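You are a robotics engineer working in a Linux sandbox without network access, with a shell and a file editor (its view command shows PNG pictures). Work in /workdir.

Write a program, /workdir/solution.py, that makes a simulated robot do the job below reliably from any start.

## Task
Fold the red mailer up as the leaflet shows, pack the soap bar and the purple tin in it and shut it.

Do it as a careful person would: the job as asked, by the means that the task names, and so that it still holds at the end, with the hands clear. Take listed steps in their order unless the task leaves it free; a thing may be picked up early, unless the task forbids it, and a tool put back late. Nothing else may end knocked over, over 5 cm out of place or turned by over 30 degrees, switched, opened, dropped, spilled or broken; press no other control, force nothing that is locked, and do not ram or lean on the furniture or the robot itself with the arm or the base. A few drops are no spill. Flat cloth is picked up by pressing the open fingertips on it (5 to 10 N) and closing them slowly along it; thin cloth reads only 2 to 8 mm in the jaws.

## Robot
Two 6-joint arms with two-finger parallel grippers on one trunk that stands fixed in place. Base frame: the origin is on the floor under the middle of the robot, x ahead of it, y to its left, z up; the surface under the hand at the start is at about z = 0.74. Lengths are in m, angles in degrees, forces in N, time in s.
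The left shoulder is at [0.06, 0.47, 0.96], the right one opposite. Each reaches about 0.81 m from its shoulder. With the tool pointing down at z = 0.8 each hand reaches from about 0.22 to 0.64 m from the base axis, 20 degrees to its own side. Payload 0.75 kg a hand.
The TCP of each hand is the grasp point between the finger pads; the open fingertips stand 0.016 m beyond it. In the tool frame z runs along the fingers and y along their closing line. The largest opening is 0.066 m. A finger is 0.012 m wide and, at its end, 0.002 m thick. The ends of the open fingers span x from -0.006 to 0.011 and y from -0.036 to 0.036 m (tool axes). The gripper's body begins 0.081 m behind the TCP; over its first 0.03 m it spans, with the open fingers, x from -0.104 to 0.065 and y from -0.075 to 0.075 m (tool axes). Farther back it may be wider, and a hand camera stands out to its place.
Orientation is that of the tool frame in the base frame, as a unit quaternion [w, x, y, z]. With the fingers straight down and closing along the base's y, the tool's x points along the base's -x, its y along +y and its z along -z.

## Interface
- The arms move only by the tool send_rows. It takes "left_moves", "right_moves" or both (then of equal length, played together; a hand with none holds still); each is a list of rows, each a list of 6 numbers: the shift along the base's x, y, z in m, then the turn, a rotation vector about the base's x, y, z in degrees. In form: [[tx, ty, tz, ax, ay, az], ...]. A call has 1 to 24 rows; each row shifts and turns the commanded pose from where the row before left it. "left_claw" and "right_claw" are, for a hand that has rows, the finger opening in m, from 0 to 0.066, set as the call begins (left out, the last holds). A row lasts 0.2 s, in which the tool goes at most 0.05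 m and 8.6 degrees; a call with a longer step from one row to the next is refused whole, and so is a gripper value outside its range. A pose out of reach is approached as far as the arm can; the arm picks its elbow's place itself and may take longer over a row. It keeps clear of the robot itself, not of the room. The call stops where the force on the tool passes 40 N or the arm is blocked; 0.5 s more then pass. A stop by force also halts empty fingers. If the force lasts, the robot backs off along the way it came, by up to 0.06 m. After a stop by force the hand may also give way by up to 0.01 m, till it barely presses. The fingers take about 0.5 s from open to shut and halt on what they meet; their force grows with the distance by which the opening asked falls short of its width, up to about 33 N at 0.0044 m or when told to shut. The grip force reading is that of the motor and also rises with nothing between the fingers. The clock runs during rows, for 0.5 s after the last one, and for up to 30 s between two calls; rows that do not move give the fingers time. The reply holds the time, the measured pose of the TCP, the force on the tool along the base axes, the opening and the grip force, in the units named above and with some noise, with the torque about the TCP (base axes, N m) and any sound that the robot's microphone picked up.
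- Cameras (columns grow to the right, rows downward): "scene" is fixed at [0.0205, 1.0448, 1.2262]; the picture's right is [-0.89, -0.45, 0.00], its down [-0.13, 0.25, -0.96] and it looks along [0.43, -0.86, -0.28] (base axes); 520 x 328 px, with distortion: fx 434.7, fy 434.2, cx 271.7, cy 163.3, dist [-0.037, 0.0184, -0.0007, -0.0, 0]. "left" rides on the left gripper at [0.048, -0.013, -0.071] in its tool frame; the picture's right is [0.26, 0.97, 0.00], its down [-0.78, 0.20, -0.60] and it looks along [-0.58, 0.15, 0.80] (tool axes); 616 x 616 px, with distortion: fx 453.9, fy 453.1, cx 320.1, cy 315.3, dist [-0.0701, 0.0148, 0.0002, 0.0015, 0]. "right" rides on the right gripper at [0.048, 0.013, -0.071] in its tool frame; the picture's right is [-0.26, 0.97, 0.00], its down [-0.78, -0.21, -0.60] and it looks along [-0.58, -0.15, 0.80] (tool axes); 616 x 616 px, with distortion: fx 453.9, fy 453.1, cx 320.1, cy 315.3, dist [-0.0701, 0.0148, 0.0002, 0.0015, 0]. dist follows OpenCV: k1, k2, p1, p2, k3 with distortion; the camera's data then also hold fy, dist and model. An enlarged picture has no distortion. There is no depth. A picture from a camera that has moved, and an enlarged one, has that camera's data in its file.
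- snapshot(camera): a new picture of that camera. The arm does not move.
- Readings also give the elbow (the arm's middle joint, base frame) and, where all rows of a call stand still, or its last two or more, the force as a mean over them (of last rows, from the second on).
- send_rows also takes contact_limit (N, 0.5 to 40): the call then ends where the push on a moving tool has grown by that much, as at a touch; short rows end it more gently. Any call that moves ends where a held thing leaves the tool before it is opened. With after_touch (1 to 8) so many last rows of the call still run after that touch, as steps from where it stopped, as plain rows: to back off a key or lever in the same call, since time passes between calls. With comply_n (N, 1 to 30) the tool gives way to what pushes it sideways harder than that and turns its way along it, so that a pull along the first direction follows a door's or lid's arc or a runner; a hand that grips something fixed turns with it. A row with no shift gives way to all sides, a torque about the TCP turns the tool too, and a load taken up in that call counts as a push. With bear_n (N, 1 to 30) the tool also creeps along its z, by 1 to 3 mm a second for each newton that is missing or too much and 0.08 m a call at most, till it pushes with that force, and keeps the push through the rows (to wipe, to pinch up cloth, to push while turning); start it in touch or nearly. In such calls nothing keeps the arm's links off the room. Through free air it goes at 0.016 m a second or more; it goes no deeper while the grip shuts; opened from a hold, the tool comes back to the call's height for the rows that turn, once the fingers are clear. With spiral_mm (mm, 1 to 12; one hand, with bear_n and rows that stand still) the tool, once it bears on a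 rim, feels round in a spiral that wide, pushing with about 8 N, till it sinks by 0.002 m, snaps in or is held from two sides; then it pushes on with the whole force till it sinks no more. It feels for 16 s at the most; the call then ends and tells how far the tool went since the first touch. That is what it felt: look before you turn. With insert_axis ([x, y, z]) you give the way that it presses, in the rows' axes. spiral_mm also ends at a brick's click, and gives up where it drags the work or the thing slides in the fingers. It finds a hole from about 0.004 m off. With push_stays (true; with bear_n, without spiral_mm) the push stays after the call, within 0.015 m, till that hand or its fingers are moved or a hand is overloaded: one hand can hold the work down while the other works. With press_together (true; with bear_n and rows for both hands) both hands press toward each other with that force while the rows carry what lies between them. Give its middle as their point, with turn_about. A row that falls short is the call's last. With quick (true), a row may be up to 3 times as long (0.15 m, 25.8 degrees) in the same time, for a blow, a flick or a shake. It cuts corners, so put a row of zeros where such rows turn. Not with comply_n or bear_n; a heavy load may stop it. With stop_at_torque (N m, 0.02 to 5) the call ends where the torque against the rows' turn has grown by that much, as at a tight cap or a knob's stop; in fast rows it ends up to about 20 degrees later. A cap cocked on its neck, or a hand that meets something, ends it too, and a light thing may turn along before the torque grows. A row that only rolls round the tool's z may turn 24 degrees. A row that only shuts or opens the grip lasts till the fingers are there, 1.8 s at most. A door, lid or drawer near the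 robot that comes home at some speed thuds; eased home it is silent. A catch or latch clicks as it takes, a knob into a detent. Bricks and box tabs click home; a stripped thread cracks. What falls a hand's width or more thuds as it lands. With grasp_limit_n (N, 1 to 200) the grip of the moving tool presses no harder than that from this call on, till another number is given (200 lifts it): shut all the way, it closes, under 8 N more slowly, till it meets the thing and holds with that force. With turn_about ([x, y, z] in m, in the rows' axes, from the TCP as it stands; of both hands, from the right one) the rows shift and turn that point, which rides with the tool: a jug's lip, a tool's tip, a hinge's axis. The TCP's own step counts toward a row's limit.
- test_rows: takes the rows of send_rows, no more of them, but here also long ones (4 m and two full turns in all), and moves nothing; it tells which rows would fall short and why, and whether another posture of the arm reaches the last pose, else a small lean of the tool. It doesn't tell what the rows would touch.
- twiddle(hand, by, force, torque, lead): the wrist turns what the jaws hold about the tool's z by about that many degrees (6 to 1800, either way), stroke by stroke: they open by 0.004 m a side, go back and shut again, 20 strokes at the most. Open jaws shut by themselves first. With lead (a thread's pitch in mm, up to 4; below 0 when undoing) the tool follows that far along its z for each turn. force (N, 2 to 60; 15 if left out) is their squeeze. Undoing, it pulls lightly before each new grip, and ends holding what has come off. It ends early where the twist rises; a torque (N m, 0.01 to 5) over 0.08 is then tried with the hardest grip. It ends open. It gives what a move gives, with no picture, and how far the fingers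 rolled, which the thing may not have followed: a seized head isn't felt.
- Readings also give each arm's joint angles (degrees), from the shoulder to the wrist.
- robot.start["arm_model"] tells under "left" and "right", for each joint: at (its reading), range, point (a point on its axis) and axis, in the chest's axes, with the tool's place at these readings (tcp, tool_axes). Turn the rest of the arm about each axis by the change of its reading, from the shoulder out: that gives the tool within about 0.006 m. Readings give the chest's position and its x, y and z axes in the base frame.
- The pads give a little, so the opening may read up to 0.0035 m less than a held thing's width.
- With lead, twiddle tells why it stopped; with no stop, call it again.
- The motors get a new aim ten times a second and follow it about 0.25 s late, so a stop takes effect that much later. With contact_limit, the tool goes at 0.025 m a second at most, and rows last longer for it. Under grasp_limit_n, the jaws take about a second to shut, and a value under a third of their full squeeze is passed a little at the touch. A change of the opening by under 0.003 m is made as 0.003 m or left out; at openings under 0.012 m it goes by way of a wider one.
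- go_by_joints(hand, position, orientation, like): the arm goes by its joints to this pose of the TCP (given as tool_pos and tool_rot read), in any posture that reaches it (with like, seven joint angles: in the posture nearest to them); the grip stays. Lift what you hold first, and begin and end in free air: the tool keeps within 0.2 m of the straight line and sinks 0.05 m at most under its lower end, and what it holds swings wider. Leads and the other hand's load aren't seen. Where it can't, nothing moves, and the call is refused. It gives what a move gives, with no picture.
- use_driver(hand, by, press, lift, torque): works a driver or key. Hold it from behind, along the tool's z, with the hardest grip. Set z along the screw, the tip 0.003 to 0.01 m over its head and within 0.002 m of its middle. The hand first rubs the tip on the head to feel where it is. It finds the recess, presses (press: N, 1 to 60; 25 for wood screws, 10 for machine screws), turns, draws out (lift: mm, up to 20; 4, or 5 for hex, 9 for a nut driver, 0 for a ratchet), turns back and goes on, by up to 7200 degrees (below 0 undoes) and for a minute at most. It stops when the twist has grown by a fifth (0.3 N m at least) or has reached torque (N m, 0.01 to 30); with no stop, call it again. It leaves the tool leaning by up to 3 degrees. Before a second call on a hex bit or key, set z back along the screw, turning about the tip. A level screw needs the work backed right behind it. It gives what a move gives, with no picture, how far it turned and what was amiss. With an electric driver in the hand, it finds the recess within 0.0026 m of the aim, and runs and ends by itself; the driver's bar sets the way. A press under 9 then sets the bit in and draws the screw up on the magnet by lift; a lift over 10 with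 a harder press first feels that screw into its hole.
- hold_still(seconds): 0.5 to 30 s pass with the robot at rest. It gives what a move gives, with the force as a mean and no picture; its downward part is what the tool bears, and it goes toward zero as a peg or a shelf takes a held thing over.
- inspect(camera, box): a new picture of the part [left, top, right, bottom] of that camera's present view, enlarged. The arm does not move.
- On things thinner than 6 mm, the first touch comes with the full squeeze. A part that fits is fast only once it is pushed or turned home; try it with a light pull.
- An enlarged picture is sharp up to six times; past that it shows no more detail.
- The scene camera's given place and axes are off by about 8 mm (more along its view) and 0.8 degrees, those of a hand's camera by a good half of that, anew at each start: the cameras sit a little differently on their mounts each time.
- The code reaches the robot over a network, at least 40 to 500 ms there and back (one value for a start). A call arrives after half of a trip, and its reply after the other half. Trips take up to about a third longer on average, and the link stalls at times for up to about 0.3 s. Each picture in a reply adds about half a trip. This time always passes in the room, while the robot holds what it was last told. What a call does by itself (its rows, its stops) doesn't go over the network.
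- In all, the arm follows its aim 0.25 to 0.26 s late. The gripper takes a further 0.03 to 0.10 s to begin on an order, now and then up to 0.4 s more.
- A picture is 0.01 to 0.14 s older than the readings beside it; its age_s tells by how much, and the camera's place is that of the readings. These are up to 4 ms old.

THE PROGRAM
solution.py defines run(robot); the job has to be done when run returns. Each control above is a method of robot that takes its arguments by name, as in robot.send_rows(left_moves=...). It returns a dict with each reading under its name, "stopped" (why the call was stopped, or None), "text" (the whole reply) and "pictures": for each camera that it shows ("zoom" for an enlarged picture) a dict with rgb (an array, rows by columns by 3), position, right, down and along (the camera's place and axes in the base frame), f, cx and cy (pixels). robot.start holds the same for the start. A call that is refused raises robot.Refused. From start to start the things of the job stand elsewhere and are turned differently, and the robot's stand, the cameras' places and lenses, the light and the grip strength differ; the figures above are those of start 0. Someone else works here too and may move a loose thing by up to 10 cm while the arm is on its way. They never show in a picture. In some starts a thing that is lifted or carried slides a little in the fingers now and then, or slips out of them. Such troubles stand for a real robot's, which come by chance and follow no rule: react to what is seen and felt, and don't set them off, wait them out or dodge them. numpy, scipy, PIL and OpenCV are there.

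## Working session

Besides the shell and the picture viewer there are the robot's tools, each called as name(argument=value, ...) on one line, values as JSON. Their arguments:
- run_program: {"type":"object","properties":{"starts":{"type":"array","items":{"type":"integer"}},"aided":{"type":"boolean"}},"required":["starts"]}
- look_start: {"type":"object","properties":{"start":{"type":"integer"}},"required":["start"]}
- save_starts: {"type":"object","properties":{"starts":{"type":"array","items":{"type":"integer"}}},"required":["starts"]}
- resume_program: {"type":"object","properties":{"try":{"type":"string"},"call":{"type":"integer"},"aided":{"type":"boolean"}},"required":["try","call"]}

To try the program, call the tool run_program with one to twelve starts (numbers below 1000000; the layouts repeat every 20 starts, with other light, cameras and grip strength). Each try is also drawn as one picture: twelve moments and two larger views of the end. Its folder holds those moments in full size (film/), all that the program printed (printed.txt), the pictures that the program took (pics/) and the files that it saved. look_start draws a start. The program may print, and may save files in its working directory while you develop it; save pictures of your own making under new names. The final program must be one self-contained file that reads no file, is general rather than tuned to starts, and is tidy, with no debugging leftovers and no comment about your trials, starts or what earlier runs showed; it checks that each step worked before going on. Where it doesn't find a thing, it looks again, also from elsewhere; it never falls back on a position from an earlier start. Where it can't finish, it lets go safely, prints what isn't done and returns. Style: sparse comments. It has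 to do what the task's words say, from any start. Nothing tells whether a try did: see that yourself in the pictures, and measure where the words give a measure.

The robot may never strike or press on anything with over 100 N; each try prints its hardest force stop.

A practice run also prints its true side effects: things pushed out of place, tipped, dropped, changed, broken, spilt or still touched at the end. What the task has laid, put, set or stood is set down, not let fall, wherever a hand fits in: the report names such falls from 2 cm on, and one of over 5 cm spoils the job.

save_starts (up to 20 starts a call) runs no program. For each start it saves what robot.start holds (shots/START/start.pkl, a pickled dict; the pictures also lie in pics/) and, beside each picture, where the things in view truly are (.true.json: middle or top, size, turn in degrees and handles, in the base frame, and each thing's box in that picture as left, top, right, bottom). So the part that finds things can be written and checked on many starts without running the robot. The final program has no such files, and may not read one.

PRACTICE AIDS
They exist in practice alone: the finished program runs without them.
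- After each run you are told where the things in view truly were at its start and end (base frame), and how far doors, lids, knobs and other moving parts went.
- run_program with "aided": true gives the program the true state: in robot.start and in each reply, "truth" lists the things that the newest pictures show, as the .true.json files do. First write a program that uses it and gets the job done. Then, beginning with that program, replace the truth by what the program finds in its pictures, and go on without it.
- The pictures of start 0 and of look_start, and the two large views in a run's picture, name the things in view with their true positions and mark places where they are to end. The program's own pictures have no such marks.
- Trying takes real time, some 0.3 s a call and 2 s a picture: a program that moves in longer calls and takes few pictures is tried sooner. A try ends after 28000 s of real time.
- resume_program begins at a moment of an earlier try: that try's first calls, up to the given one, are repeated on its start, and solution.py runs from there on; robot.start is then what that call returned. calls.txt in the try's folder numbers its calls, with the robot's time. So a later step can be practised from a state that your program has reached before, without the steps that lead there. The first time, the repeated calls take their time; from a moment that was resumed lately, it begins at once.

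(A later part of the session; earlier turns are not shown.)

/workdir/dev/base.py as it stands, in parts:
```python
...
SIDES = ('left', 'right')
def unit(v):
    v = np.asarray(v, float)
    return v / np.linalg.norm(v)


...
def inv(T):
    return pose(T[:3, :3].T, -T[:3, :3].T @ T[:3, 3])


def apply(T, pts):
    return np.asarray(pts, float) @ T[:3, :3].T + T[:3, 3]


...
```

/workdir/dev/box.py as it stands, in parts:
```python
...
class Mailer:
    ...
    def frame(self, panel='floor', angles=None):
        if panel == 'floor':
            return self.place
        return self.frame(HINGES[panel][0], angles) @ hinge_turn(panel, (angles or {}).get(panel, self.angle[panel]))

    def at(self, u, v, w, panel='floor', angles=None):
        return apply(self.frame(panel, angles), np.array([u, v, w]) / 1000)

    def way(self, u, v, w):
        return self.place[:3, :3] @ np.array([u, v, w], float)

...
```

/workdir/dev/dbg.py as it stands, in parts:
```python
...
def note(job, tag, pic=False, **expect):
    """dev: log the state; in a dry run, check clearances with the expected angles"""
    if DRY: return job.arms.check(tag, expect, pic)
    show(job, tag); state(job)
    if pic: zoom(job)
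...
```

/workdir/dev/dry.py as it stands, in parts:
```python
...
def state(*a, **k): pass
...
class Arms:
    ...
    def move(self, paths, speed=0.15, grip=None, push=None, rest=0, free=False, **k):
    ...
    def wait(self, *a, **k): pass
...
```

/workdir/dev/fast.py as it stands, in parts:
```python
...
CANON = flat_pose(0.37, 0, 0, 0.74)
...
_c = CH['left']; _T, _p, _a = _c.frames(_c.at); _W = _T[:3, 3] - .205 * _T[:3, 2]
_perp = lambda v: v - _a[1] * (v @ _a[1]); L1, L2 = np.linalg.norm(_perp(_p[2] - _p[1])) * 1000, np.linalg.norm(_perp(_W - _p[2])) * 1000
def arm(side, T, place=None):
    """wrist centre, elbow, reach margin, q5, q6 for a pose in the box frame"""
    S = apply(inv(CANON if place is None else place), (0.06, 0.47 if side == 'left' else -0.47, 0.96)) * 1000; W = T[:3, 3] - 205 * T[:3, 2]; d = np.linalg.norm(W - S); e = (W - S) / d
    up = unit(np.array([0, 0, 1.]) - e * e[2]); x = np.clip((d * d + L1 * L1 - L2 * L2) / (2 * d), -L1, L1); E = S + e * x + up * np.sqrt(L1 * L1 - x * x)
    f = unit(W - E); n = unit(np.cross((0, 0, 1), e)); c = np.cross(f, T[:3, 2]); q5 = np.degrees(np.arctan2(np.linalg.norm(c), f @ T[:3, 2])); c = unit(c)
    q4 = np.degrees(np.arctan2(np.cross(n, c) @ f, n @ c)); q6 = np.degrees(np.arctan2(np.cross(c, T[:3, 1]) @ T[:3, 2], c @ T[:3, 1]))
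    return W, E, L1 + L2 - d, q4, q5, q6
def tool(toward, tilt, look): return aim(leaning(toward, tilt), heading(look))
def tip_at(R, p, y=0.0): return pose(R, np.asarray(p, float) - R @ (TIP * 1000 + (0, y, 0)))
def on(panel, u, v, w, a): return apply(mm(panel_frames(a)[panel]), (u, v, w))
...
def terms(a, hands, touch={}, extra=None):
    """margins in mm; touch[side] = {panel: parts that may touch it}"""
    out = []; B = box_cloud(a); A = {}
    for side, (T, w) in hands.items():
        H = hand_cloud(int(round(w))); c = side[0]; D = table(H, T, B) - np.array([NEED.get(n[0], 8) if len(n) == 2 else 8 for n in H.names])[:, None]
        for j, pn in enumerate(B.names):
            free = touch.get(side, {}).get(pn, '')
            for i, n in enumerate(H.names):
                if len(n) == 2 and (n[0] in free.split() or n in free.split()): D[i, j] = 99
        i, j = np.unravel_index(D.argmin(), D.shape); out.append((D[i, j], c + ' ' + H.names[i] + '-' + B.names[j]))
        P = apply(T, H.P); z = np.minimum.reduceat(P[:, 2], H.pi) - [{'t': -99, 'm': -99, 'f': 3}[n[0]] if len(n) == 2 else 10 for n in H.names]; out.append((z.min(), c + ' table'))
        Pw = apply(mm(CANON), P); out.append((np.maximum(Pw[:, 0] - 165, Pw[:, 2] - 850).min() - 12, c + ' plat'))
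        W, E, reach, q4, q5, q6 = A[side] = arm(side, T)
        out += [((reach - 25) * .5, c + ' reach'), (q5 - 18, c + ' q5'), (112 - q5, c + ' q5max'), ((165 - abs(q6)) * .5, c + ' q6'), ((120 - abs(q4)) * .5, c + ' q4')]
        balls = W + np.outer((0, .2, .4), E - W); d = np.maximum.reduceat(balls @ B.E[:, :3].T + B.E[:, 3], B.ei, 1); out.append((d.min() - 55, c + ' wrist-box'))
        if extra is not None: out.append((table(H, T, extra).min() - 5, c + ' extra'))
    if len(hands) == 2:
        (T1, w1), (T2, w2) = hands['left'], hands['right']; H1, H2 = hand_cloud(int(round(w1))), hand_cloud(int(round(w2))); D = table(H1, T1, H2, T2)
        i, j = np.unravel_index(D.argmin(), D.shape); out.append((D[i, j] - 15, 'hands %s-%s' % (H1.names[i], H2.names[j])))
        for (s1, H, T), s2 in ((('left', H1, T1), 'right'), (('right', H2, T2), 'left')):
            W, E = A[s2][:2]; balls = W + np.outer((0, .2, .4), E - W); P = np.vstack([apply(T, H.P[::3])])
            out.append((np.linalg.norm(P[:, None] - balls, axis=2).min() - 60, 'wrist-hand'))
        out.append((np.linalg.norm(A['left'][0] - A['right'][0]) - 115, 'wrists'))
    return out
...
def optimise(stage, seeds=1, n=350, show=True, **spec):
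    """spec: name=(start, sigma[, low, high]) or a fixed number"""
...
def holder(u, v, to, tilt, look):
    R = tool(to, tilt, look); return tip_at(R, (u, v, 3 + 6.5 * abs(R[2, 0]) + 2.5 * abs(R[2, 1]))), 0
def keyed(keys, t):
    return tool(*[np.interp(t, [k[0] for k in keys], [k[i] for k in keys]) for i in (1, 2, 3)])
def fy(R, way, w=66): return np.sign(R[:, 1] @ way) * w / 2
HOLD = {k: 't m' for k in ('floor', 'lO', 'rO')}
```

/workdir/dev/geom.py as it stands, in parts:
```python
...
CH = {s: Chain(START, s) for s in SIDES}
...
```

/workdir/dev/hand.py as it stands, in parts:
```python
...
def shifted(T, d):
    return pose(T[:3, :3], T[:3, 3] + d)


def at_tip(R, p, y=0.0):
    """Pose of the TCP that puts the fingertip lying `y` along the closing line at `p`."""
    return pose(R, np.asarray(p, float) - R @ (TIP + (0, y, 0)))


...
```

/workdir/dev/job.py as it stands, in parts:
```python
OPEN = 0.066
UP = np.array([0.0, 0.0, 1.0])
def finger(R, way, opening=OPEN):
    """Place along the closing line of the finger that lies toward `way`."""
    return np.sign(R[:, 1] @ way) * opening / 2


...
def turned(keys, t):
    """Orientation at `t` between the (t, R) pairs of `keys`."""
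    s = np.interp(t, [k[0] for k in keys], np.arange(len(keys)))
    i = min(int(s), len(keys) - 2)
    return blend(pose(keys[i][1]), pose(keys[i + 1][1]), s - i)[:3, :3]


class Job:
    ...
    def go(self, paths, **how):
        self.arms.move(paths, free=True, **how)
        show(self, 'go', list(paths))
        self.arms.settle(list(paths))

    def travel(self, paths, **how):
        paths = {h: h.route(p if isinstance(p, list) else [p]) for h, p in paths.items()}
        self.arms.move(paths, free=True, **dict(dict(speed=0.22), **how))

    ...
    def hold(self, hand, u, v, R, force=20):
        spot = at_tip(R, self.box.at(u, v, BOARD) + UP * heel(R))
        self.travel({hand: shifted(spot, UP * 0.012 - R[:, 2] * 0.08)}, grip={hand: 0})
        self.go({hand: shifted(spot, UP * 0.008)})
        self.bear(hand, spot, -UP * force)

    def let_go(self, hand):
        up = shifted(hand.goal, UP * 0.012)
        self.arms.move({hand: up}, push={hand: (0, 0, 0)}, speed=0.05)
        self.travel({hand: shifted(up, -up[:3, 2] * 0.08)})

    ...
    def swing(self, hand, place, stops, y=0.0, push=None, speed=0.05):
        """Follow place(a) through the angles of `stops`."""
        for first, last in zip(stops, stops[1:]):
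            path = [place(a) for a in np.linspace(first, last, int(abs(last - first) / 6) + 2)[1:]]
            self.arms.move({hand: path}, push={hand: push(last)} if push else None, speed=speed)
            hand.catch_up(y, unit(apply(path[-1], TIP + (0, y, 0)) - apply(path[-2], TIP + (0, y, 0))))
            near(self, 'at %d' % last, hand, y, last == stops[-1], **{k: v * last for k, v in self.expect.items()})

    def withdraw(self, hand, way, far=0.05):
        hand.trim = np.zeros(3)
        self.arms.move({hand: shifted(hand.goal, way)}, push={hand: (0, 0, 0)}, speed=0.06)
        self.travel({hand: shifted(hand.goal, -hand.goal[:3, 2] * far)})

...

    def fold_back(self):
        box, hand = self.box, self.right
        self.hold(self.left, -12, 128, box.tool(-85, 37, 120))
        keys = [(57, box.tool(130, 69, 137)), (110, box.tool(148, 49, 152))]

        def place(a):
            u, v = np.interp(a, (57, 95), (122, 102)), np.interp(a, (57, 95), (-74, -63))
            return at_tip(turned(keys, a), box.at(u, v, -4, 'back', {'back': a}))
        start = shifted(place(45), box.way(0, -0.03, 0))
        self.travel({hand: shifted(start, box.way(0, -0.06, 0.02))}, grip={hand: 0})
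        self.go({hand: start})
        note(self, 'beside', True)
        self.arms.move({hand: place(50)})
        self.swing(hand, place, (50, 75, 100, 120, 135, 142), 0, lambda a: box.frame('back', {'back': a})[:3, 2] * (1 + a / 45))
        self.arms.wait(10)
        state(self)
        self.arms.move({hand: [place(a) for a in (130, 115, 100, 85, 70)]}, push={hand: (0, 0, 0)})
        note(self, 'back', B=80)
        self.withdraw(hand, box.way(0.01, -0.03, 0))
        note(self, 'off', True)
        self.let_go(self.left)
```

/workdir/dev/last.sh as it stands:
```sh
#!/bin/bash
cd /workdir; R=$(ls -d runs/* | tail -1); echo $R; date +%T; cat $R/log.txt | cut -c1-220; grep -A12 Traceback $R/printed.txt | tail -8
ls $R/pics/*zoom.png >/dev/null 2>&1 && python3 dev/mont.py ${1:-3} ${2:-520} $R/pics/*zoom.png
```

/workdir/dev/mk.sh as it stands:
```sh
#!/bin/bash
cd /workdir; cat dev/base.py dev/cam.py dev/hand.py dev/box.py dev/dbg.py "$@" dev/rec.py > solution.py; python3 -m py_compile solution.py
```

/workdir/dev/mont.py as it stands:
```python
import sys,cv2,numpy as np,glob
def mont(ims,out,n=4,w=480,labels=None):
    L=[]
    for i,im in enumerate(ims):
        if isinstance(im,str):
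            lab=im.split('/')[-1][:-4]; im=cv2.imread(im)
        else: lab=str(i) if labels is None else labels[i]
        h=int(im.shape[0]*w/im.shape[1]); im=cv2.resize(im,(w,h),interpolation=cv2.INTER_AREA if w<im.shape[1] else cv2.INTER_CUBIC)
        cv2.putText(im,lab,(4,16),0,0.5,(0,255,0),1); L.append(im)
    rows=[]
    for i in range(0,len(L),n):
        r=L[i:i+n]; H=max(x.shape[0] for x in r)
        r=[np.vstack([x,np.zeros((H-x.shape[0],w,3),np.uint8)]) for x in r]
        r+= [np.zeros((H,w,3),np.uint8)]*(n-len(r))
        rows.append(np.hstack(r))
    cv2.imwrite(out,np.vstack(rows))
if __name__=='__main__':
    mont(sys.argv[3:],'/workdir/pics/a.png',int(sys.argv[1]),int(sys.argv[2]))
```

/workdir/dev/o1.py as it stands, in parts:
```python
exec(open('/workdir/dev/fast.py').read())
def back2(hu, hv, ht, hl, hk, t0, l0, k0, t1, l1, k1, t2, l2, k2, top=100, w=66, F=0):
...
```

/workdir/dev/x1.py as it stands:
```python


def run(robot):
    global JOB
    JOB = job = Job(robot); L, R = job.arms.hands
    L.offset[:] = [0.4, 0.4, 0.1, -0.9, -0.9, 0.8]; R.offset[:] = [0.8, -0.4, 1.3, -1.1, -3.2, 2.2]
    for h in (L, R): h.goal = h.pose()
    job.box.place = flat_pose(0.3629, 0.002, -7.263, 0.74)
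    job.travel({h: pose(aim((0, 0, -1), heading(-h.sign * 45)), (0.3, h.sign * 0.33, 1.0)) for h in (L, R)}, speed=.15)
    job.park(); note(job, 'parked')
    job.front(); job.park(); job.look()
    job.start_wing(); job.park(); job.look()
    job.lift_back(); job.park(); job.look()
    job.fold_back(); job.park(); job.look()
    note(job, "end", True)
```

resume_program(try="runs/024_start1", call=70, aided=true)

```text
start 1: the program crashed; ended at 181 s after 73 calls; force stops 0; side effects: gift box left side is still touched; picture: runs/026_start1/film.png
truly, at the start (base frame, m): red mailer middle [0.363, 0.002, 0.741], turned -97.0 degrees; soap bar middle [0.655, 0.265, 0.749], turned -63.0 degrees; red mailer inside top [0.367, 0.001, 0.743], turned -97.0 degrees; purple tin middle [0.62, -0.215, 0.749], turned 115.0 degrees; red mailer right outer wall middle [0.348, -0.113, 0.741], turned to -0.0 degrees (shut 90.0, open 0.0); red mailer right wall top middle [0.345, -0.144, 0.741], turned to 0.0 degrees (shut 90.0, open 0.0); red mailer right front ear middle [0.27, -0.096, 0.741], turned to -0.0 degrees (shut 90.0, open 0.0); red mailer right inner wall middle [0.341, -0.174, 0.741], turned to 0.0 degrees (shut 90.0, open 0.0); red mailer right back ear middle [0.429, -0.116, 0.741], turned to 0.0 degrees (shut 90.0, open 0.0); red mailer front wall middle [0.282, 0.012, 0.741], turned to 0.0 degrees (shut 90.0, open 0.0); red mailer back wall middle [0.444, -0.008, 0.741], turned to -0.0 degrees (shut 90.0, open 0.0); red mailer right lid wing middle [0.512, -0.115, 0.741], turned to 0.0 degrees (shut 90.0, open 0.0); red mailer lid middle [0.523, -0.018, 0.741], turned to -0.0 degrees (shut 90.0, open 0.0); red mailer left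 outer wall middle [0.378, 0.117, 0.741], turned to -0.0 degrees (shut 90.0, open 0.0); red mailer left front ear middle [0.297, 0.12, 0.741], turned to -0.0 degrees (shut 90.0, open 0.0); red mailer left back ear middle [0.456, 0.1, 0.741], turned to 0.0 degrees (shut 90.0, open 0.0)
truly, at the end (base frame, m): red mailer middle [0.372, -0.004, 0.742], turned -92.0 degrees; red mailer inside top [0.376, -0.004, 0.743], turned -92.0 degrees; purple tin middle [0.62, -0.215, 0.749], turned 115.0 degrees; red mailer left wall top middle [0.377, 0.143, 0.741], turned to 0.5 degrees (shut 90.0, open 0.0); red mailer left outer wall middle [0.376, 0.112, 0.741], turned to -0.1 degrees (shut 90.0, open 0.0); red mailer left inner wall middle [0.378, 0.173, 0.742], turned to 0.0 degrees (shut 90.0, open 0.0); red mailer left front ear middle [0.317, 0.106, 0.767], turned to -1.2 degrees (shut 90.0, open 0.0); red mailer right lid wing middle [0.478, -0.102, 0.835], turned to 29.4 degrees (shut 90.0, open 0.0); red mailer left back ear middle [0.445, 0.102, 0.763], turned to 0.1 degrees (shut 90.0, open 0.0); red mailer right back ear middle [0.438, -0.115, 0.763], turned to 0.1 degrees (shut 90.0, open 0.0); red mailer right inner wall middle [0.367, -0.181, 0.742], turned to -0.0 degrees (shut 90.0, open 0.0); red mailer right wall top middle [0.368, -0.151, 0.742], turned to -0.0 degrees (shut 90.0, open 0.0); red mailer right outer wall middle [0.369, -0.12, 0.742], turned to 0.0 degrees (shut 90.0, open 0.0); red mailer front wall middle [0.314, -0.002, 0.768], turned to 80.2 degrees (shut 90.0, open 0.0); red mailer left lid wing middle [0.492, 0.089, 0.83], turned to 0.2 degrees (shut 90.0, open 0.0); red mailer back wall middle [0.443, -0.006, 0.764], turned to 54.3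 degrees (shut 90.0, open 0.0)
truly, parts that move: red mailer right outer wall turns from 90 (shut) to 0 (open) degrees: -0 at the start, -0 to -0 on the way, 0 at the end; red mailer right wall top turns from 90 (shut) to 0 (open) degrees: 0 at the start, 0 to 0 on the way, -0 at the end; red mailer right front ear turns from 90 (shut) to 0 (open) degrees: -0 at the start, -1.2 to -0 on the way, -1.2 at the end; red mailer right inner wall turns from 90 (shut) to 0 (open) degrees: 0 at the start, 0 to 0 on the way, -0 at the end; red mailer right back ear turns from 90 (shut) to 0 (open) degrees: 0 at the start, 0 to 0.1 on the way, 0.1 at the end; red mailer front wall turns from 90 (shut) to 0 (open) degrees: 0 at the start, 0 to 80.3 on the way, 80.2 at the end; red mailer back wall turns from 90 (shut) to 0 (open) degrees: -0 at the start, -0 to 103 on the way, 54.3 at the end; red mailer right lid wing turns from 90 (shut) to 0 (open) degrees: 0 at the start, 0 to 55.8 on the way, 29.4 at the end
Traceback (most recent call last):
  File "solution.py", line 703, in run
    _run(REC)
    ~~~~^^^^^
  File "solution.py", line 672, in run
    job.fold_back(); job.park(); job.look()
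    ~~~~~~~~~~~~~^^
  File "solution.py", line 648, in fold_back
    self.go({hand: start})
    ~~~~~~~^^^^^^^^^^^^^^^
  File "solution.py", line 473, in go
    self.arms.move(paths, free=True, **how)
    ~~~~~~~~~~~~~~^^^^^^^^^^^^^^^^^^^^^^^^^
  File "solution.py", line 305, in move
    rows[h].append(h.row(blend(p[i], p[i + 1], s - i), first + (last - first) * t))
                   ~~~~~^^^^^^^^^^^^^^^^^^^^^^^^^^^^^^^^^^^^^^^^^^^^^^^^^^^^^^^^^^
  File "solution.py", line 261, in row
    raise Trouble('the %s hand cannot reach %s' % (self.side, np.round(goal[:3, 3], 3)))
<run_path>.Trouble: the right hand cannot reach [ 0.5 -0.1  0.8]
```

```bash
cd /workdir; dev/last.sh 3 500 | sed 's/ ?.*//' | awk -F: '$1>69 || $1+0==0'
```

```text
runs/026_start1
70: ---- resumed at 70
71:       box (0.367 0.000 0.741) -5.0 moved (4 -1) 2.3 tilt 0 
73: go | l (160 41 14) e(-0 1 1) F(-3 3 2) w0.0  
77: go | r (160 -96 9) e(-2 -1 -2) F(1 2 0) w66.1  
79: over | l (160 40 1) e(-0 0 -0) F(-8 8 24) w0.0 | r (163 -95 10) e(1 0 -1) F(4 2 -2) w66.1  
80:       box (0.368 -0.001 0.742) -5.2 moved (1 -1) -0.2 tilt 0 
83: down r (160.3 -130.5 -1.9) goal (162 -128 -2) F (-4 -3 19) w66 box (1 -1) -0.2    
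85: in r (160.4 -121.4 -1.8) goal (162 -121 -3) F (-8 -16 11) w66 box (1 -1) -0.2    
87: at 7 r (164.4 -119.1 7.4) goal (162 -120 3) F (-3 -14 -2) w66 box (3 -3) 1.1  rW=12  
89: at 20 r (165.2 -119.0 9.6) goal (162 -117 13) F (0 -10 -2) w66 box (3 -3) 1.1  rW=15  
91: at 35 r (165.0 -116.8 16.0) goal (162 -112 23) F (-1 -12 1) w66 box (3 -3) 1.1  rW=23  
93: at 52 r (165.0 -101.1 36.2) goal (162 -103 32) F (-4 -11 6) w66 box (3 -3) 1.1  rW=55  
96:       box (0.370 -0.003 0.742) -3.9 moved (3 -3) 1.1 tilt 0 rW=56
97: off | l (161 41 1) e(1 1 0) F(-6 6 27) w0.0 | r (162 -76 45) e(-0 -0 2) F(8 6 -1) w66.1  
98:       box (0.370 -0.003 0.742) -4.2 moved (4 -3) 0.8 tilt 0 rW=29
104:       box (0.369 -0.003 0.742) -4.0 moved (2 -3) 1.0 tilt 0 
106: go | l (-15 18 13) e(-2 0 -0) F(-2 3 1) w0.0  
113: go | r (131 -100 28) e(0 -0 -1) F(-5 -2 2) w66.1  
113: beside | l (-16 21 3) e(-3 3 0) F(-7 11 29) w0.0 | r (131 -100 28) e(0 -0 -1) F(-5 -2 2) w66.1  
114:       box (0.370 -0.004 0.741) -4.1 moved (1 -1) -0.1 tilt 0 F=80 rW=29
117: under r (129.3 -79.7 5.0) goal (128 -78 6) F (-3 -4 0) w66 box (3 -0) 2.4  F=80 rW=42  
120: at 25 r (123.0 -79.7 24.4) goal (123 -78 30) F (5 3 -6) w66 box (3 -0) 2.4  F=80 B=18 lid=2 rW=38  
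122: at 50 r (101.7 -81.7 53.4) goal (104 -78 56) F (2 -2 -1) w66 box (3 -0) 2.4  F=80 B=46 lid=2 rW=49  
124: at 75 r (77.3 -83.1 72.4) goal (77 -78 72) F (7 -1 -4) w66 box (3 -0) 2.4  F=80 B=74 lid=3 rW=44  
126: at 100 r (43.5 -78.5 80.0) goal (45 -78 75) F (6 4 -1) w66 box (3 -0) 2.4  F=80 B=103 lid=3 rW=30  
129:       box (0.372 -0.004 0.741) -1.6 moved (3 -0) 2.4 tilt 0 F=80 B=103 lid=3 rW=30
131: off | l (-14 20 3) e(-1 2 0) F(-4 9 28) w0.0 | r (59 -160 103) e(1 0 -1) F(-0 0 -1) w66.1  
132:       box (0.372 -0.004 0.741) -1.6 moved (3 -0) 2.4 tilt 0 F=80 B=55 rW=29
137:       box (0.372 -0.004 0.741) -2.0 moved (3 -0) 2.0 tilt 0 rW=29
140: go | l (-11 129 15) e(1 1 0) F(-2 1 2) w0.0  
  File "solution.py", line 703, in run
    _run(REC)
    ~~~~^^^^^
  File "solution.py", line 672, in run
    job.fold_back(); job.park(); job.look()
    ~~~~~~~~~~~~~^^
  File "solution.py", line 648, in fold_back
    self.go({hand: start})
```

```bash
cd /workdir; python3 - <<'EOF'
s=open('dev/fast.py').read()
s=s.replace("        out += [((reach - 25) * .5, c + ' reach'),","        S = apply(inv(CANON), (0.06, 0.47 if side == 'left' else -0.47, 0.96)) * 1000; out.append((Q2MAX - 6 - np.degrees(np.arccos(unit(E - S)[2])) + Q2OFF, c + ' q2'))\n        out += [((reach - 25) * .5, c + ' reach'),")
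s=s.replace("def arm(side","Q2MAX = _c.range[1, 1]; Q2OFF = np.degrees(np.arccos(unit(_perp(_p[2] - _p[1]))[2])) - _c.at[1]\ndef arm(side")
open('dev/fast.py','w').write(s)
EOF
cat > dev/o2.py <<'EOF'
exec(open('/workdir/dev/fast.py').read())
def back3(hu, hv, ht, hl, hk, pv0, pv, t0, l0, k0, t1, l1, k1, first=50, w=0, F=80, r0=110, r1=104):
    H = holder(hu, hv, ht, hl, hk); keys = [(first, t0, l0, k0), (110, t1, l1, k1)]
    for a in (first, 70, 90, 110, 125, 142):
        R = keyed(keys, a); A = dict(F=F, B=a, rW=29, lid=0); y = fy(R, np.array([1., 0, -1]), w)
        yield A, dict(left=H, right=(tip_at(R, on('B', np.interp(a, (first, 95), (r0, r1)), np.interp(a, (first, 95), (pv0, pv)), -3, A), y), w)), dict(left=HOLD, right={'B': 't m', 'lid': 't m', 'rW': 't m f'})
    yield (20 - abs(hv - pv) * .06, 'offset')
if __name__ == '__main__':
  print(CH['left'].range, Q2OFF)
  PL = dict(x=368, y=-5, yaw=-3)
  for w, k0 in ((0, 60), (0, 137), (66, 60)):
    optimise(back3, 1, 500, hu=(-12, 10, -45, 35), hv=(128, 10, 100, 130), ht=(-85, 10), hl=(38, 4), hk=(120, 30), pv0=(-74, 5, -76, 70), pv=(-63, 20, -74, 70), t0=(118, 10), l0=(66, 8, 40, 88), k0=(k0, 30), t1=(140, 15), l1=(50, 8), k1=(140, 30), r0=(124, 6, 100, 132), r1=(115, 6, 95, 130), w=w, **PL)
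EOF
python3 dev/o2.py
```

```text
[[-175.  175.]
 [-104.   70.]
 [   2.  178.]
 [-175.  175.]
 [-105.  126.]
 [-175.  175.]] 11.23519741809099
back3 -1.6 w=0 x=368 y=-5 yaw=-3 hu=-18 hv=129 ht=-87 hl=38 hk=121 pv0=-76 pv=-74 t0=109 l0=66 k0=95 t1=140 l1=50 k1=138 r0=130 r1=128 | 3 l t--lT@0; 6 r f--lid@1; 8 offset@6; 8 r f+-lid@2; 9 r m--rBe@5
back3 -2.2 w=0 x=368 y=-5 yaw=-3 hu=-10 hv=129 ht=-89 hl=40 hk=133 pv0=-76 pv=-74 t0=113 l0=68 k0=114 t1=127 l1=52 k1=127 r0=123 r1=126 | 3 l rail-lW@4; 3 l m--lT@0; 6 r f--lid@1; 7 r rail-rW@0; 7 r q2@0
back3 -1.4 w=66 x=368 y=-5 yaw=-3 hu=-15 hv=128 ht=-85 hl=38 hk=120 pv0=-76 pv=-57 t0=117 l0=70 k0=90 t1=148 l1=45 k1=136 r0=128 r1=122 | 2 l cam-lW@4; 3 l f+-lW@5; 4 l m--lT@0; 9 r f--lid@1; 9 offset@6
```

```bash
cd /workdir; python3 - <<'EOF'
s=open('dev/job.py').read()
i=s.index("    def fold_back(")
s=s[:i]+'''    def fold_back(self):
        box, hand = self.box, self.right
        self.hold(self.left, -17, 127, box.tool(-85, 38, 120))
        keys = [(50, box.tool(117, 68, 85)), (110, box.tool(146, 45, 136))]
        y = finger(keys[0][1], -UP)

        def place(a):
            return at_tip(turned(keys, a), box.at(126, np.interp(a, (50, 95), (-72, -58)), -3, 'lid', {'back': a}), y)
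        start = place(44)
        self.travel({hand: shifted(start, -start[:3, 2] * 0.08)}, grip={hand: OPEN})
        self.go({hand: start})
        note(self, 'beside', True)
        self.expect = {'B': 1}
        self.swing(hand, place, (44, 75, 100, 120, 135, 144), y, lambda a: box.frame('back', {'back': a})[:3, 2] * a / 45)
        self.arms.wait(10)
        state(self)
        hand.trim = np.zeros(3)
        self.arms.move({hand: [place(a) for a in (130, 115, 100, 85, 72)]}, push={hand: (0, 0, 0)})
        note(self, 'back', B=80)
        self.withdraw(hand, box.way(0, -0.01, 0), 0.07)
        note(self, 'off', True)
        self.let_go(self.left)
'''
open('dev/job.py','w').write(s)
EOF
python3 dev/dry.py dev/job.py dev/x1.py | cut -c1-220 | tail -n 10;  dev/mk.sh dev/job.py dev/x1.py; echo "026_start1 136" > dev/resume.txt; sed -n '1,2p' runs/026_start1/calls.txt | cut -c1-100; tail -9 runs/026_start1/calls.txt | cut -c1-100
```

```text
off              l box 6 f-1-F@0.1; r box 2 f-1-rW@0.1 | q [21, 32, 98, 55, 67, -132]
beside           l box -1 f-1-lO@0.8; l table 24 block-@0.8; r box 15 f-1-lid@1.0 | q [24, 52, 80, 76, 72, -70]
at 75            l box -1 f-1-lO@0.2; l table 24 block-@0.2; r box 2 f-1-lid@1.0 | q [28, 49, 77, 63, 77, -85]
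at 100           l box -1 f-1-lO@0.2; l table 24 block-@0.2; r box -8 f+1-rW@1.0 | q [33, 47, 76, 50, 78, -101]
at 120           l box -1 f-1-lO@0.3; l table 24 block-@0.3; r box -13 f+1-rW@1.0 | q [36, 44, 80, 46, 75, -109]
at 135           l box -1 f-1-lO@0.5; l table 24 block-@0.5; r box -15 f+1-rW@0.5 | q [37, 44, 84, 47, 72, -111]
at 144           l box -1 f-1-lO@1.0; l table 24 block-@1.0; r box -4 f+1-rW@1.0 | q [38, 44, 85, 48, 70, -112]
back             l box -1 f-1-lO@0.1; l table 24 block-@0.1; r box -20 f+1-rW@0.7 | q [27, 49, 77, 64, 77, -83]
off              l box -1 f-1-lO@0.2; l table 24 block-@0.2; r box -0 f+1-rW@0.7 | q [20, 46, 76, 60, 85, -82]
end              l box 11 f-1-lO@0.0; r box 17 f+1-rW@0.0 | q [32, 0, 116, 10, 59, -63] [32, 0, 116, 10, 59, -63]
1 3.6 s send_rows
2 5.9 s send_rows
135 159.8 s send_rows
136 163.9 s send_rows
137 164.0 s snapshot
138 169.5 s send_rows
139 172.5 s send_rows
140 173.8 s send_rows
141 176.0 s send_rows
142 177.0 s send_rows
143 180.6 s send_rows
```

```bash
cd /workdir; python3 - <<'EOF'
s=open('dev/job.py').read()
i=s.index("    def fold_back(")
t=s[i:]
t=t.replace("[(50, box.tool(117, 68, 85)), (110, box.tool(146, 45, 136))]","[(50, box.tool(111, 67, 98)), (110, box.tool(140, 50, 138))]")
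t=t.replace("        y = finger(keys[0][1], -UP)\n","        y = 0.0\n").replace("(-72, -58)), -3,","(-68, -62)), -4,").replace("grip={hand: OPEN}","grip={hand: 0}")
open('dev/job.py','w').write(s[:i]+t)
EOF
python3 dev/dry.py dev/job.py dev/x1.py | cut -c1-220 | tail -n 9;  dev/mk.sh dev/job.py dev/x1.py
```

```text
beside           l box -1 f-1-lO@0.8; l table 24 block-@0.8; r box 2 f+1-rW@1.0; r table 18 cam-@1.0 | q [24, 55, 80, 80, 67, -100]
at 75            l box -1 f-1-lO@0.2; l table 24 block-@0.2; r box -2 f+1-lid@1.0; r table 26 cam-@0.2 | q [27, 52, 76, 67, 73, -105]
at 100           l box -1 f-1-lO@0.2; l table 24 block-@0.2; r box -0 f+1-lid@0.2 | q [31, 51, 72, 55, 77, -113]
at 120           l box -1 f-1-lO@0.3; l table 24 block-@0.3; r box 2 f+1-lid@1.0 | q [34, 49, 74, 51, 75, -118]
at 135           l box -1 f-1-lO@0.5; l table 24 block-@0.5; r box 1 f+1-lid@1.0 | q [35, 48, 78, 53, 73, -120]
at 144           l box -1 f-1-lO@1.0; l table 24 block-@1.0; r box 0 f+1-lid@1.0 | q [36, 48, 80, 53, 71, -122]
back             l box -1 f-1-lO@0.1; l table 24 block-@0.1; r box 6 f+1-lid@0.1 | q [26, 52, 76, 68, 72, -105]
off              l box -1 f-1-lO@0.2; l table 24 block-@0.2; r box 11 f+1-lid@0.2 | q [18, 48, 78, 63, 79, -105]
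end              l box 11 f-1-lO@0.0 | q [32, 0, 116, 10, 59, -63] [32, 0, 116, 10, 59, -63]
```

resume_program(try="runs/026_start1", call=136, aided=true)

```text
start 1: the program ran to its end; ended at 217 s after 37 calls; force stops 0; side effects: none; picture: runs/027_start1/film.png
truly, at the start (base frame, m): red mailer middle [0.363, 0.002, 0.741], turned -97.0 degrees; soap bar middle [0.655, 0.265, 0.749], turned -63.0 degrees; red mailer inside top [0.367, 0.001, 0.743], turned -97.0 degrees; purple tin middle [0.62, -0.215, 0.749], turned 115.0 degrees; red mailer right outer wall middle [0.348, -0.113, 0.741], turned to -0.0 degrees (shut 90.0, open 0.0); red mailer right wall top middle [0.345, -0.144, 0.741], turned to 0.0 degrees (shut 90.0, open 0.0); red mailer right front ear middle [0.27, -0.096, 0.741], turned to -0.0 degrees (shut 90.0, open 0.0); red mailer right inner wall middle [0.341, -0.174, 0.741], turned to 0.0 degrees (shut 90.0, open 0.0); red mailer right back ear middle [0.429, -0.116, 0.741], turned to 0.0 degrees (shut 90.0, open 0.0); red mailer front wall middle [0.282, 0.012, 0.741], turned to 0.0 degrees (shut 90.0, open 0.0); red mailer back wall middle [0.444, -0.008, 0.741], turned to -0.0 degrees (shut 90.0, open 0.0); red mailer right lid wing middle [0.512, -0.115, 0.741], turned to 0.0 degrees (shut 90.0, open 0.0); red mailer lid middle [0.523, -0.018, 0.741], turned to -0.0 degrees (shut 90.0, open 0.0); red mailer left outer wall middle [0.378, 0.117, 0.741], turned to -0.0 degrees (shut 90.0, open 0.0); red mailer left front ear middle [0.297, 0.12, 0.741], turned to -0.0 degrees (shut 90.0, open 0.0); red mailer left back ear middle [0.456, 0.1, 0.741], turned to 0.0 degrees (shut 90.0, open 0.0)
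truly, at the end (base frame, m): red mailer middle [0.371, -0.004, 0.742], turned -93.0 degrees; soap bar middle [0.655, 0.265, 0.749], turned -63.0 degrees; red mailer inside top [0.375, -0.004, 0.743], turned -93.0 degrees; purple tin middle [0.62, -0.215, 0.749], turned 115.0 degrees; red mailer right lid wing middle [0.43, -0.101, 0.85], turned to 29.4 degrees (shut 90.0, open 0.0); red mailer right inner wall middle [0.363, -0.181, 0.742], turned to -0.0 degrees (shut 90.0, open 0.0); red mailer left inner wall middle [0.379, 0.173, 0.742], turned to -0.0 degrees (shut 90.0, open 0.0); orange salt slab middle [0.33, -0.384, 0.753], turned -94.0 degrees; red mailer left lid wing middle [0.447, 0.09, 0.848], turned to 0.2 degrees (shut 90.0, open 0.0); red mailer right wall top middle [0.364, -0.151, 0.742], turned to -0.0 degrees (shut 90.0, open 0.0); red mailer right front ear middle [0.307, -0.11, 0.767], turned to -1.2 degrees (shut 90.0, open 0.0); red mailer left front ear middle [0.317, 0.107, 0.767], turned to -1.2 degrees (shut 90.0, open 0.0); red mailer left wall top middle [0.377, 0.143, 0.742], turned to 0.6 degrees (shut 90.0, open 0.0); pink salt slab middle [0.42, -0.386, 0.753], turned -94.0 degrees; red mailer right back ear middle [0.425, -0.115, 0.767], turned to -1.0 degrees (shut 90.0, open 0.0); red mailer right outer wall middle [0.366, -0.12, 0.742], turned to 0.0 degrees (shut 90.0, open 0.0)
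truly, parts that move: red mailer right outer wall turns from 90 (shut) to 0 (open) degrees: -0 at the start, -0 to -0 on the way, 0 at the end; red mailer right wall top turns from 90 (shut) to 0 (open) degrees: 0 at the start, 0 to 0 on the way, -0 at the end; red mailer right front ear turns from 90 (shut) to 0 (open) degrees: -0 at the start, -1.2 to -0 on the way, -1.2 at the end; red mailer right inner wall turns from 90 (shut) to 0 (open) degrees: 0 at the start, 0 to 0 on the way, -0 at the end; red mailer right back ear turns from 90 (shut) to 0 (open) degrees: 0 at the start, -4.5 to 0.1 on the way, -1 at the end; red mailer front wall turns from 90 (shut) to 0 (open) degrees: 0 at the start, 0 to 80.3 on the way, 80.2 at the end; red mailer back wall turns from 90 (shut) to 0 (open) degrees: -0 at the start, -0 to 137.6 on the way, 79.5 at the end; red mailer right lid wing turns from 90 (shut) to 0 (open) degrees: 0 at the start, 0 to 55.8 on the way, 29.4 at the end
```

```bash
cd /workdir; dev/last.sh 3 500 | sed 's/ ?.*//' | awk -F: '$1>135 || $1+0==0'
```

```text
runs/027_start1
136: ---- resumed at 136
137:       box (0.372 -0.004 0.741) -2.0 moved (3 -0) 2.0 tilt 0 rW=29
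140: go | l (-17 127 16) e(0 0 1) F(-1 2 1) w0.0  
144: go | r (109 -68 46) e(-1 -0 -1) F(-3 -1 2) w0.0  
145: beside | l (-20 129 3) e(-3 2 -0) F(-7 9 28) w0.0 | r (109 -68 46) e(-0 0 -1) F(2 0 -2) w0.0  
146:       box (0.372 -0.004 0.742) -1.9 moved (0 0) 0.1 tilt 0 B=55 rW=29
149: at 75 r (79.9 -63.5 71.8) goal (78 -65 70) F (1 -1 -1) w0 box (0 0) 0.4 tilt 2 B=75 lO=2 rW=29  
151: at 100 r (46.7 -60.6 74.2) goal (47 -62 73) F (2 0 -2) w0 box (0 -0) 0.0  B=100 lid=2 rW=29  
153: at 120 r (21.1 -61.0 66.4) goal (23 -62 67) F (7 3 -1) w0 box (0 -0) 0.0  B=119 lid=2 rW=29  
155: at 135 r (6.6 -61.3 56.7) goal (7 -62 56) F (6 4 0) w0 box (0 -0) 0.0  B=133 lid=2 rW=29  
157: at 144 r (2.2 -61.6 52.8) goal (-1 -62 48) F (7 2 2) w0 box (-0 -0) -0.3  B=137 lid=4 lBe=-3 rBe=-2 rW=29  
160:       box (0.371 -0.004 0.742) -2.6 moved (-1 -1) -0.6 tilt 0 B=137 lid=4 lBe=-4 rBe=-4 rW=29
161: back | l (-19 128 3) e(-2 1 -0) F(-6 7 29) w0.0 | r (80 -65 67) e(-2 -0 -2) F(0 1 1) w0.0  
162:       box (0.371 -0.005 0.742) -2.6 moved (-1 -1) -0.6 tilt 0 B=80 rW=29
164: off | l (-19 128 3) e(-2 1 -0) F(-7 9 29) w0.0 | r (116 -126 103) e(1 2 2) F(-0 -0 -2) w0.0  
165:       box (0.371 -0.005 0.742) -2.6 moved (-1 -1) -0.6 tilt 0 F=80 B=80 rW=29
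171:       box (0.371 -0.004 0.742) -3.0 moved (-1 -0) -1.0 tilt 0 rW=29
171: end  
172:       box (0.371 -0.004 0.742) -3.0 moved (0 0) -0.0 tilt 0 rW=29
```

View /workdir/pics/a.png

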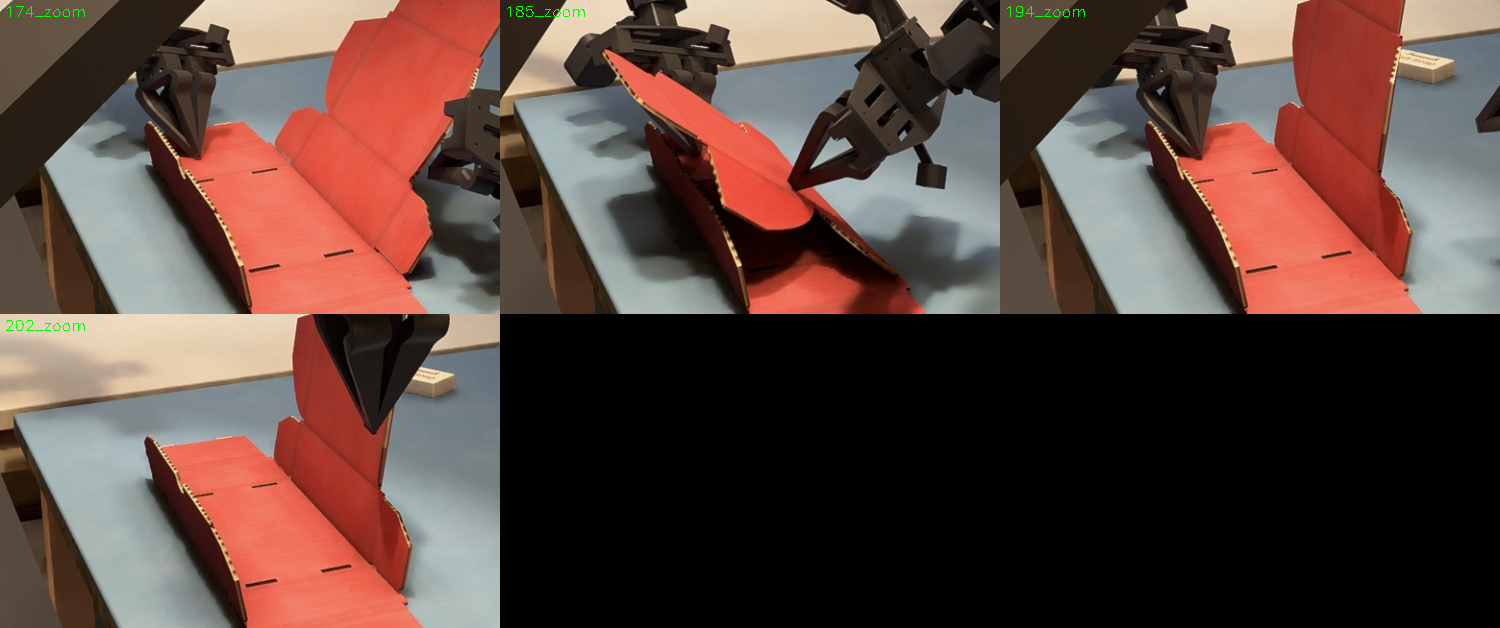

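```bash
cd /workdir; cat > dev/o3.py <<'EOF'
exec(open('/workdir/dev/fast.py').read())
def mir(s, t, l, k): return s * t, l, s * k
def sided(s, H, P): return dict(left=P, right=H) if s > 0 else dict(left=H, right=P)
def ear(end, hu, hv, ht, hl, hk, t0, l0, k0, t1, l1, k1, r, h, top=152):
    for s, c, o in ((1, 'l', 'r'), (-1, 'r', 'l')):
        H = holder(hu, s * hv, *mir(s, ht, hl, hk)); keys = [(0,) + mir(s, t0, l0, k0), (top,) + mir(s, t1, l1, k1)]
        for a in (-8, 45, 90, 120, top):
            A = dict(F=80, B=80, rW=29); A[c + end + 'e'] = max(a, 0)
            if s < 0: A.update(lFe=90, lBe=90)
            if end == 'B': A[c + 'Fe'] = 92
            R = keyed(keys, a); u = (54 + h) * (1 if end == 'B' else -1)
            p = on(c + end + 'e', u, s * (84.8 + r), -5 if a >= 0 else -12, A)
            yield A, sided(s, H, (tip_at(R, p), 0)), {SIDES[s < 0]: {c + end + 'e': 't m'}, SIDES[s > 0]: HOLD}
    yield (22 - abs(hv - 120) * .07, 'offset')
if __name__ == '__main__':
  PL = dict(x=368, y=-3, yaw=-2)
  for hk in (0, 170):
    optimise(ear, 1, 350, end='F', hu=(-5, 10, -35, 35), hv=(-30, 15, -65, 40), ht=(75, 15), hl=(35, 6), hk=(hk, 30), t0=(-80, 15), l0=(35, 8), k0=(0, 30), t1=(-100, 15), l1=(35, 8), k1=(0, 30), r=(37, 2, 33, 40), h=(20, 4, 14, 28), **PL)
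  for hk, k in ((0, 0), (170, 180), (90, -90)):
    optimise(ear, 1, 350, end='B', hu=(-5, 10, -35, 35), hv=(-30, 15, -65, 40), ht=(75, 15), hl=(35, 6), hk=(hk, 30), t0=(-90, 15), l0=(45, 8), k0=(k, 30), t1=(-70, 15), l1=(40, 8), k1=(k, 30), r=(37, 2, 33, 40), h=(20, 4, 14, 28), **PL)
EOF
time python3 dev/o3.py
```

```text
ear -3.5 end=F x=368 y=-3 yaw=-2 hu=-2 hv=-26 ht=9 hl=22 hk=7 t0=-92 l0=48 k0=-14 t1=-97 l1=49 k1=22 r=36 h=24 | 2 l f+-F@4; 2 r f--F@9; 3 l f+-lFe@0; 3 r f--rFe@5; 4 l f--F@5
ear -10.1 end=F x=368 y=-3 yaw=-2 hu=-15 hv=-65 ht=80 hl=25 hk=158 t0=-89 l0=33 k0=0 t1=-97 l1=50 k1=16 r=33 h=22 | -5 l f--lFe@5; -2 r cam-rW@0; 1 l block-lW@4; 2 l f+-lFe@0; 2 r f--rFe@5
ear -9.5 end=B x=368 y=-3 yaw=-2 hu=-14 hv=-22 ht=71 hl=20 hk=48 t0=-84 l0=50 k0=41 t1=-65 l1=45 k1=11 r=38 h=24 | -7 r rail-rW@9; -3 r q4@9; -2 l block-lW@4; -2 r q5@9; -0 l q5@4
ear -11.7 end=B x=368 y=-3 yaw=-2 hu=-21 hv=-65 ht=82 hl=24 hk=162 t0=-89 l0=52 k0=202 t1=-71 l1=54 k1=198 r=34 h=22 | -7 r q4@9; -7 r rail-rW@9; -6 l cam-lW@4; -5 l f--lFe@5; -2 l q4@4
ear -4.9 end=B x=368 y=-3 yaw=-2 hu=-12 hv=-26 ht=55 hl=16 hk=98 t0=-111 l0=53 k0=-98 t1=-80 l1=61 k1=-61 r=33 h=28 | -3 r rail-rW@9; -1 r q4@9; -1 l block-lW@4; 3 l q4@4; 5 l table@4
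real	0m59.197s
user	0m52.903s
sys	0m6.067s
```

```bash
cd /workdir; cat > dev/o3.py <<'EOF'
exec(open('/workdir/dev/fast.py').read())
def mir(s, t, l, k): return s * t, l, s * k
def sided(s, H, P): return dict(left=P, right=H) if s > 0 else dict(left=H, right=P)
def vec(a, b, k): return tool(np.degrees(np.arctan2(b, a)), np.hypot(a, b), k)
def ear(end, a0, b0, k0, a1, b1, k1, a2, b2, k2, r, h, w, fs, top=145, first='B', hold=None):
    for s, c, o in ((-1, 'r', 'l'),):
        for a in (-8, 40, 75, 110, top):
            A = dict(F=80, B=80, rW=29); A[c + end + 'e'] = max(a, 0)
            if end != first: A[c + first + 'e'] = 88
            f = lambda *v: np.interp(a, (0, 75, top), v)
            R = vec(f(a0, a1, a2), s * f(b0, b1, b2), s * f(k0, k1, k2)); u = (54 + h) * (1 if end == 'B' else -1)
            p = on(c + end + 'e', u, s * (84.8 + r), -5 if a >= 0 else -12, A); sg = '+-'[int(fs * s < 0)]
            yield A, {SIDES[s < 0]: (tip_at(R, p, s * fs * w / 2), w)}, {SIDES[s < 0]: {c + end + 'e': 't m' if w < 8 else 't%s m%s' % (sg, sg)}}
if __name__ == '__main__':
  PL = dict(x=368, y=-3, yaw=-2)
  for k in eval(sys.argv[1]):
   for w, fs in ((0, 1), (50, 1), (50, -1)):
    optimise(ear, 1, 500, end='B', a0=(0, 10), b0=(-25, 10), k0=(k, 30), a1=(0, 10), b1=(-25, 10), k1=(k, 30), a2=(10, 10), b2=(-15, 10), k2=(k, 30), r=(37, 2, 33, 40), h=(20, 4, 14, 26), w=(w, 10, 10, 66) if w else 0, fs=fs, **PL)
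EOF
(python3 dev/o3.py "(0,-90)" > /tmp/a1 & python3 dev/o3.py "(90,180)" > /tmp/a2; wait; cat /tmp/a1 /tmp/a2 | sed 's/x=368 y=-3 yaw=-2//')
```

```text
ear 1.3 end=B w=0 fs=1  a0=-6 b0=-54 k0=-92 a1=17 b1=-14 k1=-7 a2=29 b2=-2 k2=38 r=38 h=26 | 4 r block-rW@2; 6 r q5@2; 6 r rail-rW@1; 9 r f+-rBe@0; 9 r cam-F@4
ear -7.7 end=B fs=1  a0=22 b0=-35 k0=129 a1=44 b1=-1 k1=82 a2=11 b2=8 k2=-119 r=35 h=19 w=61 | -6 r f+-rW@2; -3 r q5@1; -3 r rail-lid@4; -2 r f--rBe@0; -0 r f+-F@3
ear -4.4 end=B fs=-1  a0=-15 b0=-31 k0=27 a1=7 b1=-31 k1=31 a2=25 b2=4 k2=20 r=37 h=25 w=66 | -2 r t--rI@0; -2 r m--rI@2; 2 r q5@2; 6 r t--rO@3; 7 r block-rW@4
ear -19.6 end=B w=0 fs=1  a0=10 b0=-38 k0=-100 a1=-4 b1=-30 k1=-79 a2=13 b2=-23 k2=-108 r=37 h=19 | -20 r rail-rW@3; -12 r rail-lid@4; 0 r f+-rBe@0; 2 r block-rW@1; 2 r q5@4
ear -1.3 end=B fs=1  a0=2 b0=-51 k0=-91 a1=12 b1=-21 k1=-14 a2=20 b2=19 k2=-137 r=38 h=25 w=40 | 1 r rail-rW@3; 4 r q5@2; 6 r rail-lid@4; 7 r f--rBe@0; 10 r q6@0
ear -1.9 end=B fs=-1  a0=-9 b0=-48 k0=-80 a1=10 b1=-35 k1=-66 a2=43 b2=2 k2=-177 r=37 h=26 w=34 | 0 r rail-rW@3; 2 r q5@3; 4 r rail-F@4; 8 r f+-rBe@0; 12 r table@0
ear -2.6 end=B w=0 fs=1  a0=-13 b0=-52 k0=44 a1=37 b1=-22 k1=128 a2=30 b2=-4 k2=60 r=40 h=26 | 0 r q5@1; 1 r table@0; 2 r q4@2; 4 r q6@4; 6 r cam-rW@1
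ear -19.3 end=B fs=1  a0=-17 b0=-32 k0=153 a1=-3 b1=-44 k1=107 a2=9 b2=16 k2=83 r=34 h=20 w=42 | -20 r rail-rW@3; -8 r cam-rW@2; -7 r rail-lid@4; 4 r f--rBe@0; 5 r reach@4
ear -5.2 end=B fs=-1  a0=5 b0=-26 k0=61 a1=9 b1=-35 k1=119 a2=15 b2=11 k2=86 r=40 h=26 w=52 | -4 r f--F@3; -0 r q5@2; 1 r q6@3; 2 r cam-rW@0; 7 r f+-rW@1
ear -3.3 end=B w=0 fs=1  a0=-8 b0=-33 k0=219 a1=38 b1=-3 k1=154 a2=36 b2=2 k2=184 r=40 h=21 | -2 r cam-rW@1; -0 r q5@1; 4 r rail-F@2; 6 r f+-rBe@0; 8 r q6@0
ear -11.7 end=B fs=1  a0=-6 b0=-32 k0=164 a1=9 b1=-33 k1=205 a2=8 b2=-19 k2=172 r=36 h=19 w=63 | -11 r cam-rW@4; -3 r m+-rI@2; -2 r table@0; -1 r t+-rO@3; -1 r q5@3
ear -2.2 end=B fs=-1  a0=-1 b0=-60 k0=192 a1=20 b1=-14 k1=140 a2=36 b2=9 k2=190 r=37 h=26 w=32 | -0 r cam-rW@1; 2 r q5@1; 3 r t--rBe@0; 5 r table@0; 6 r f+-rW@2
```

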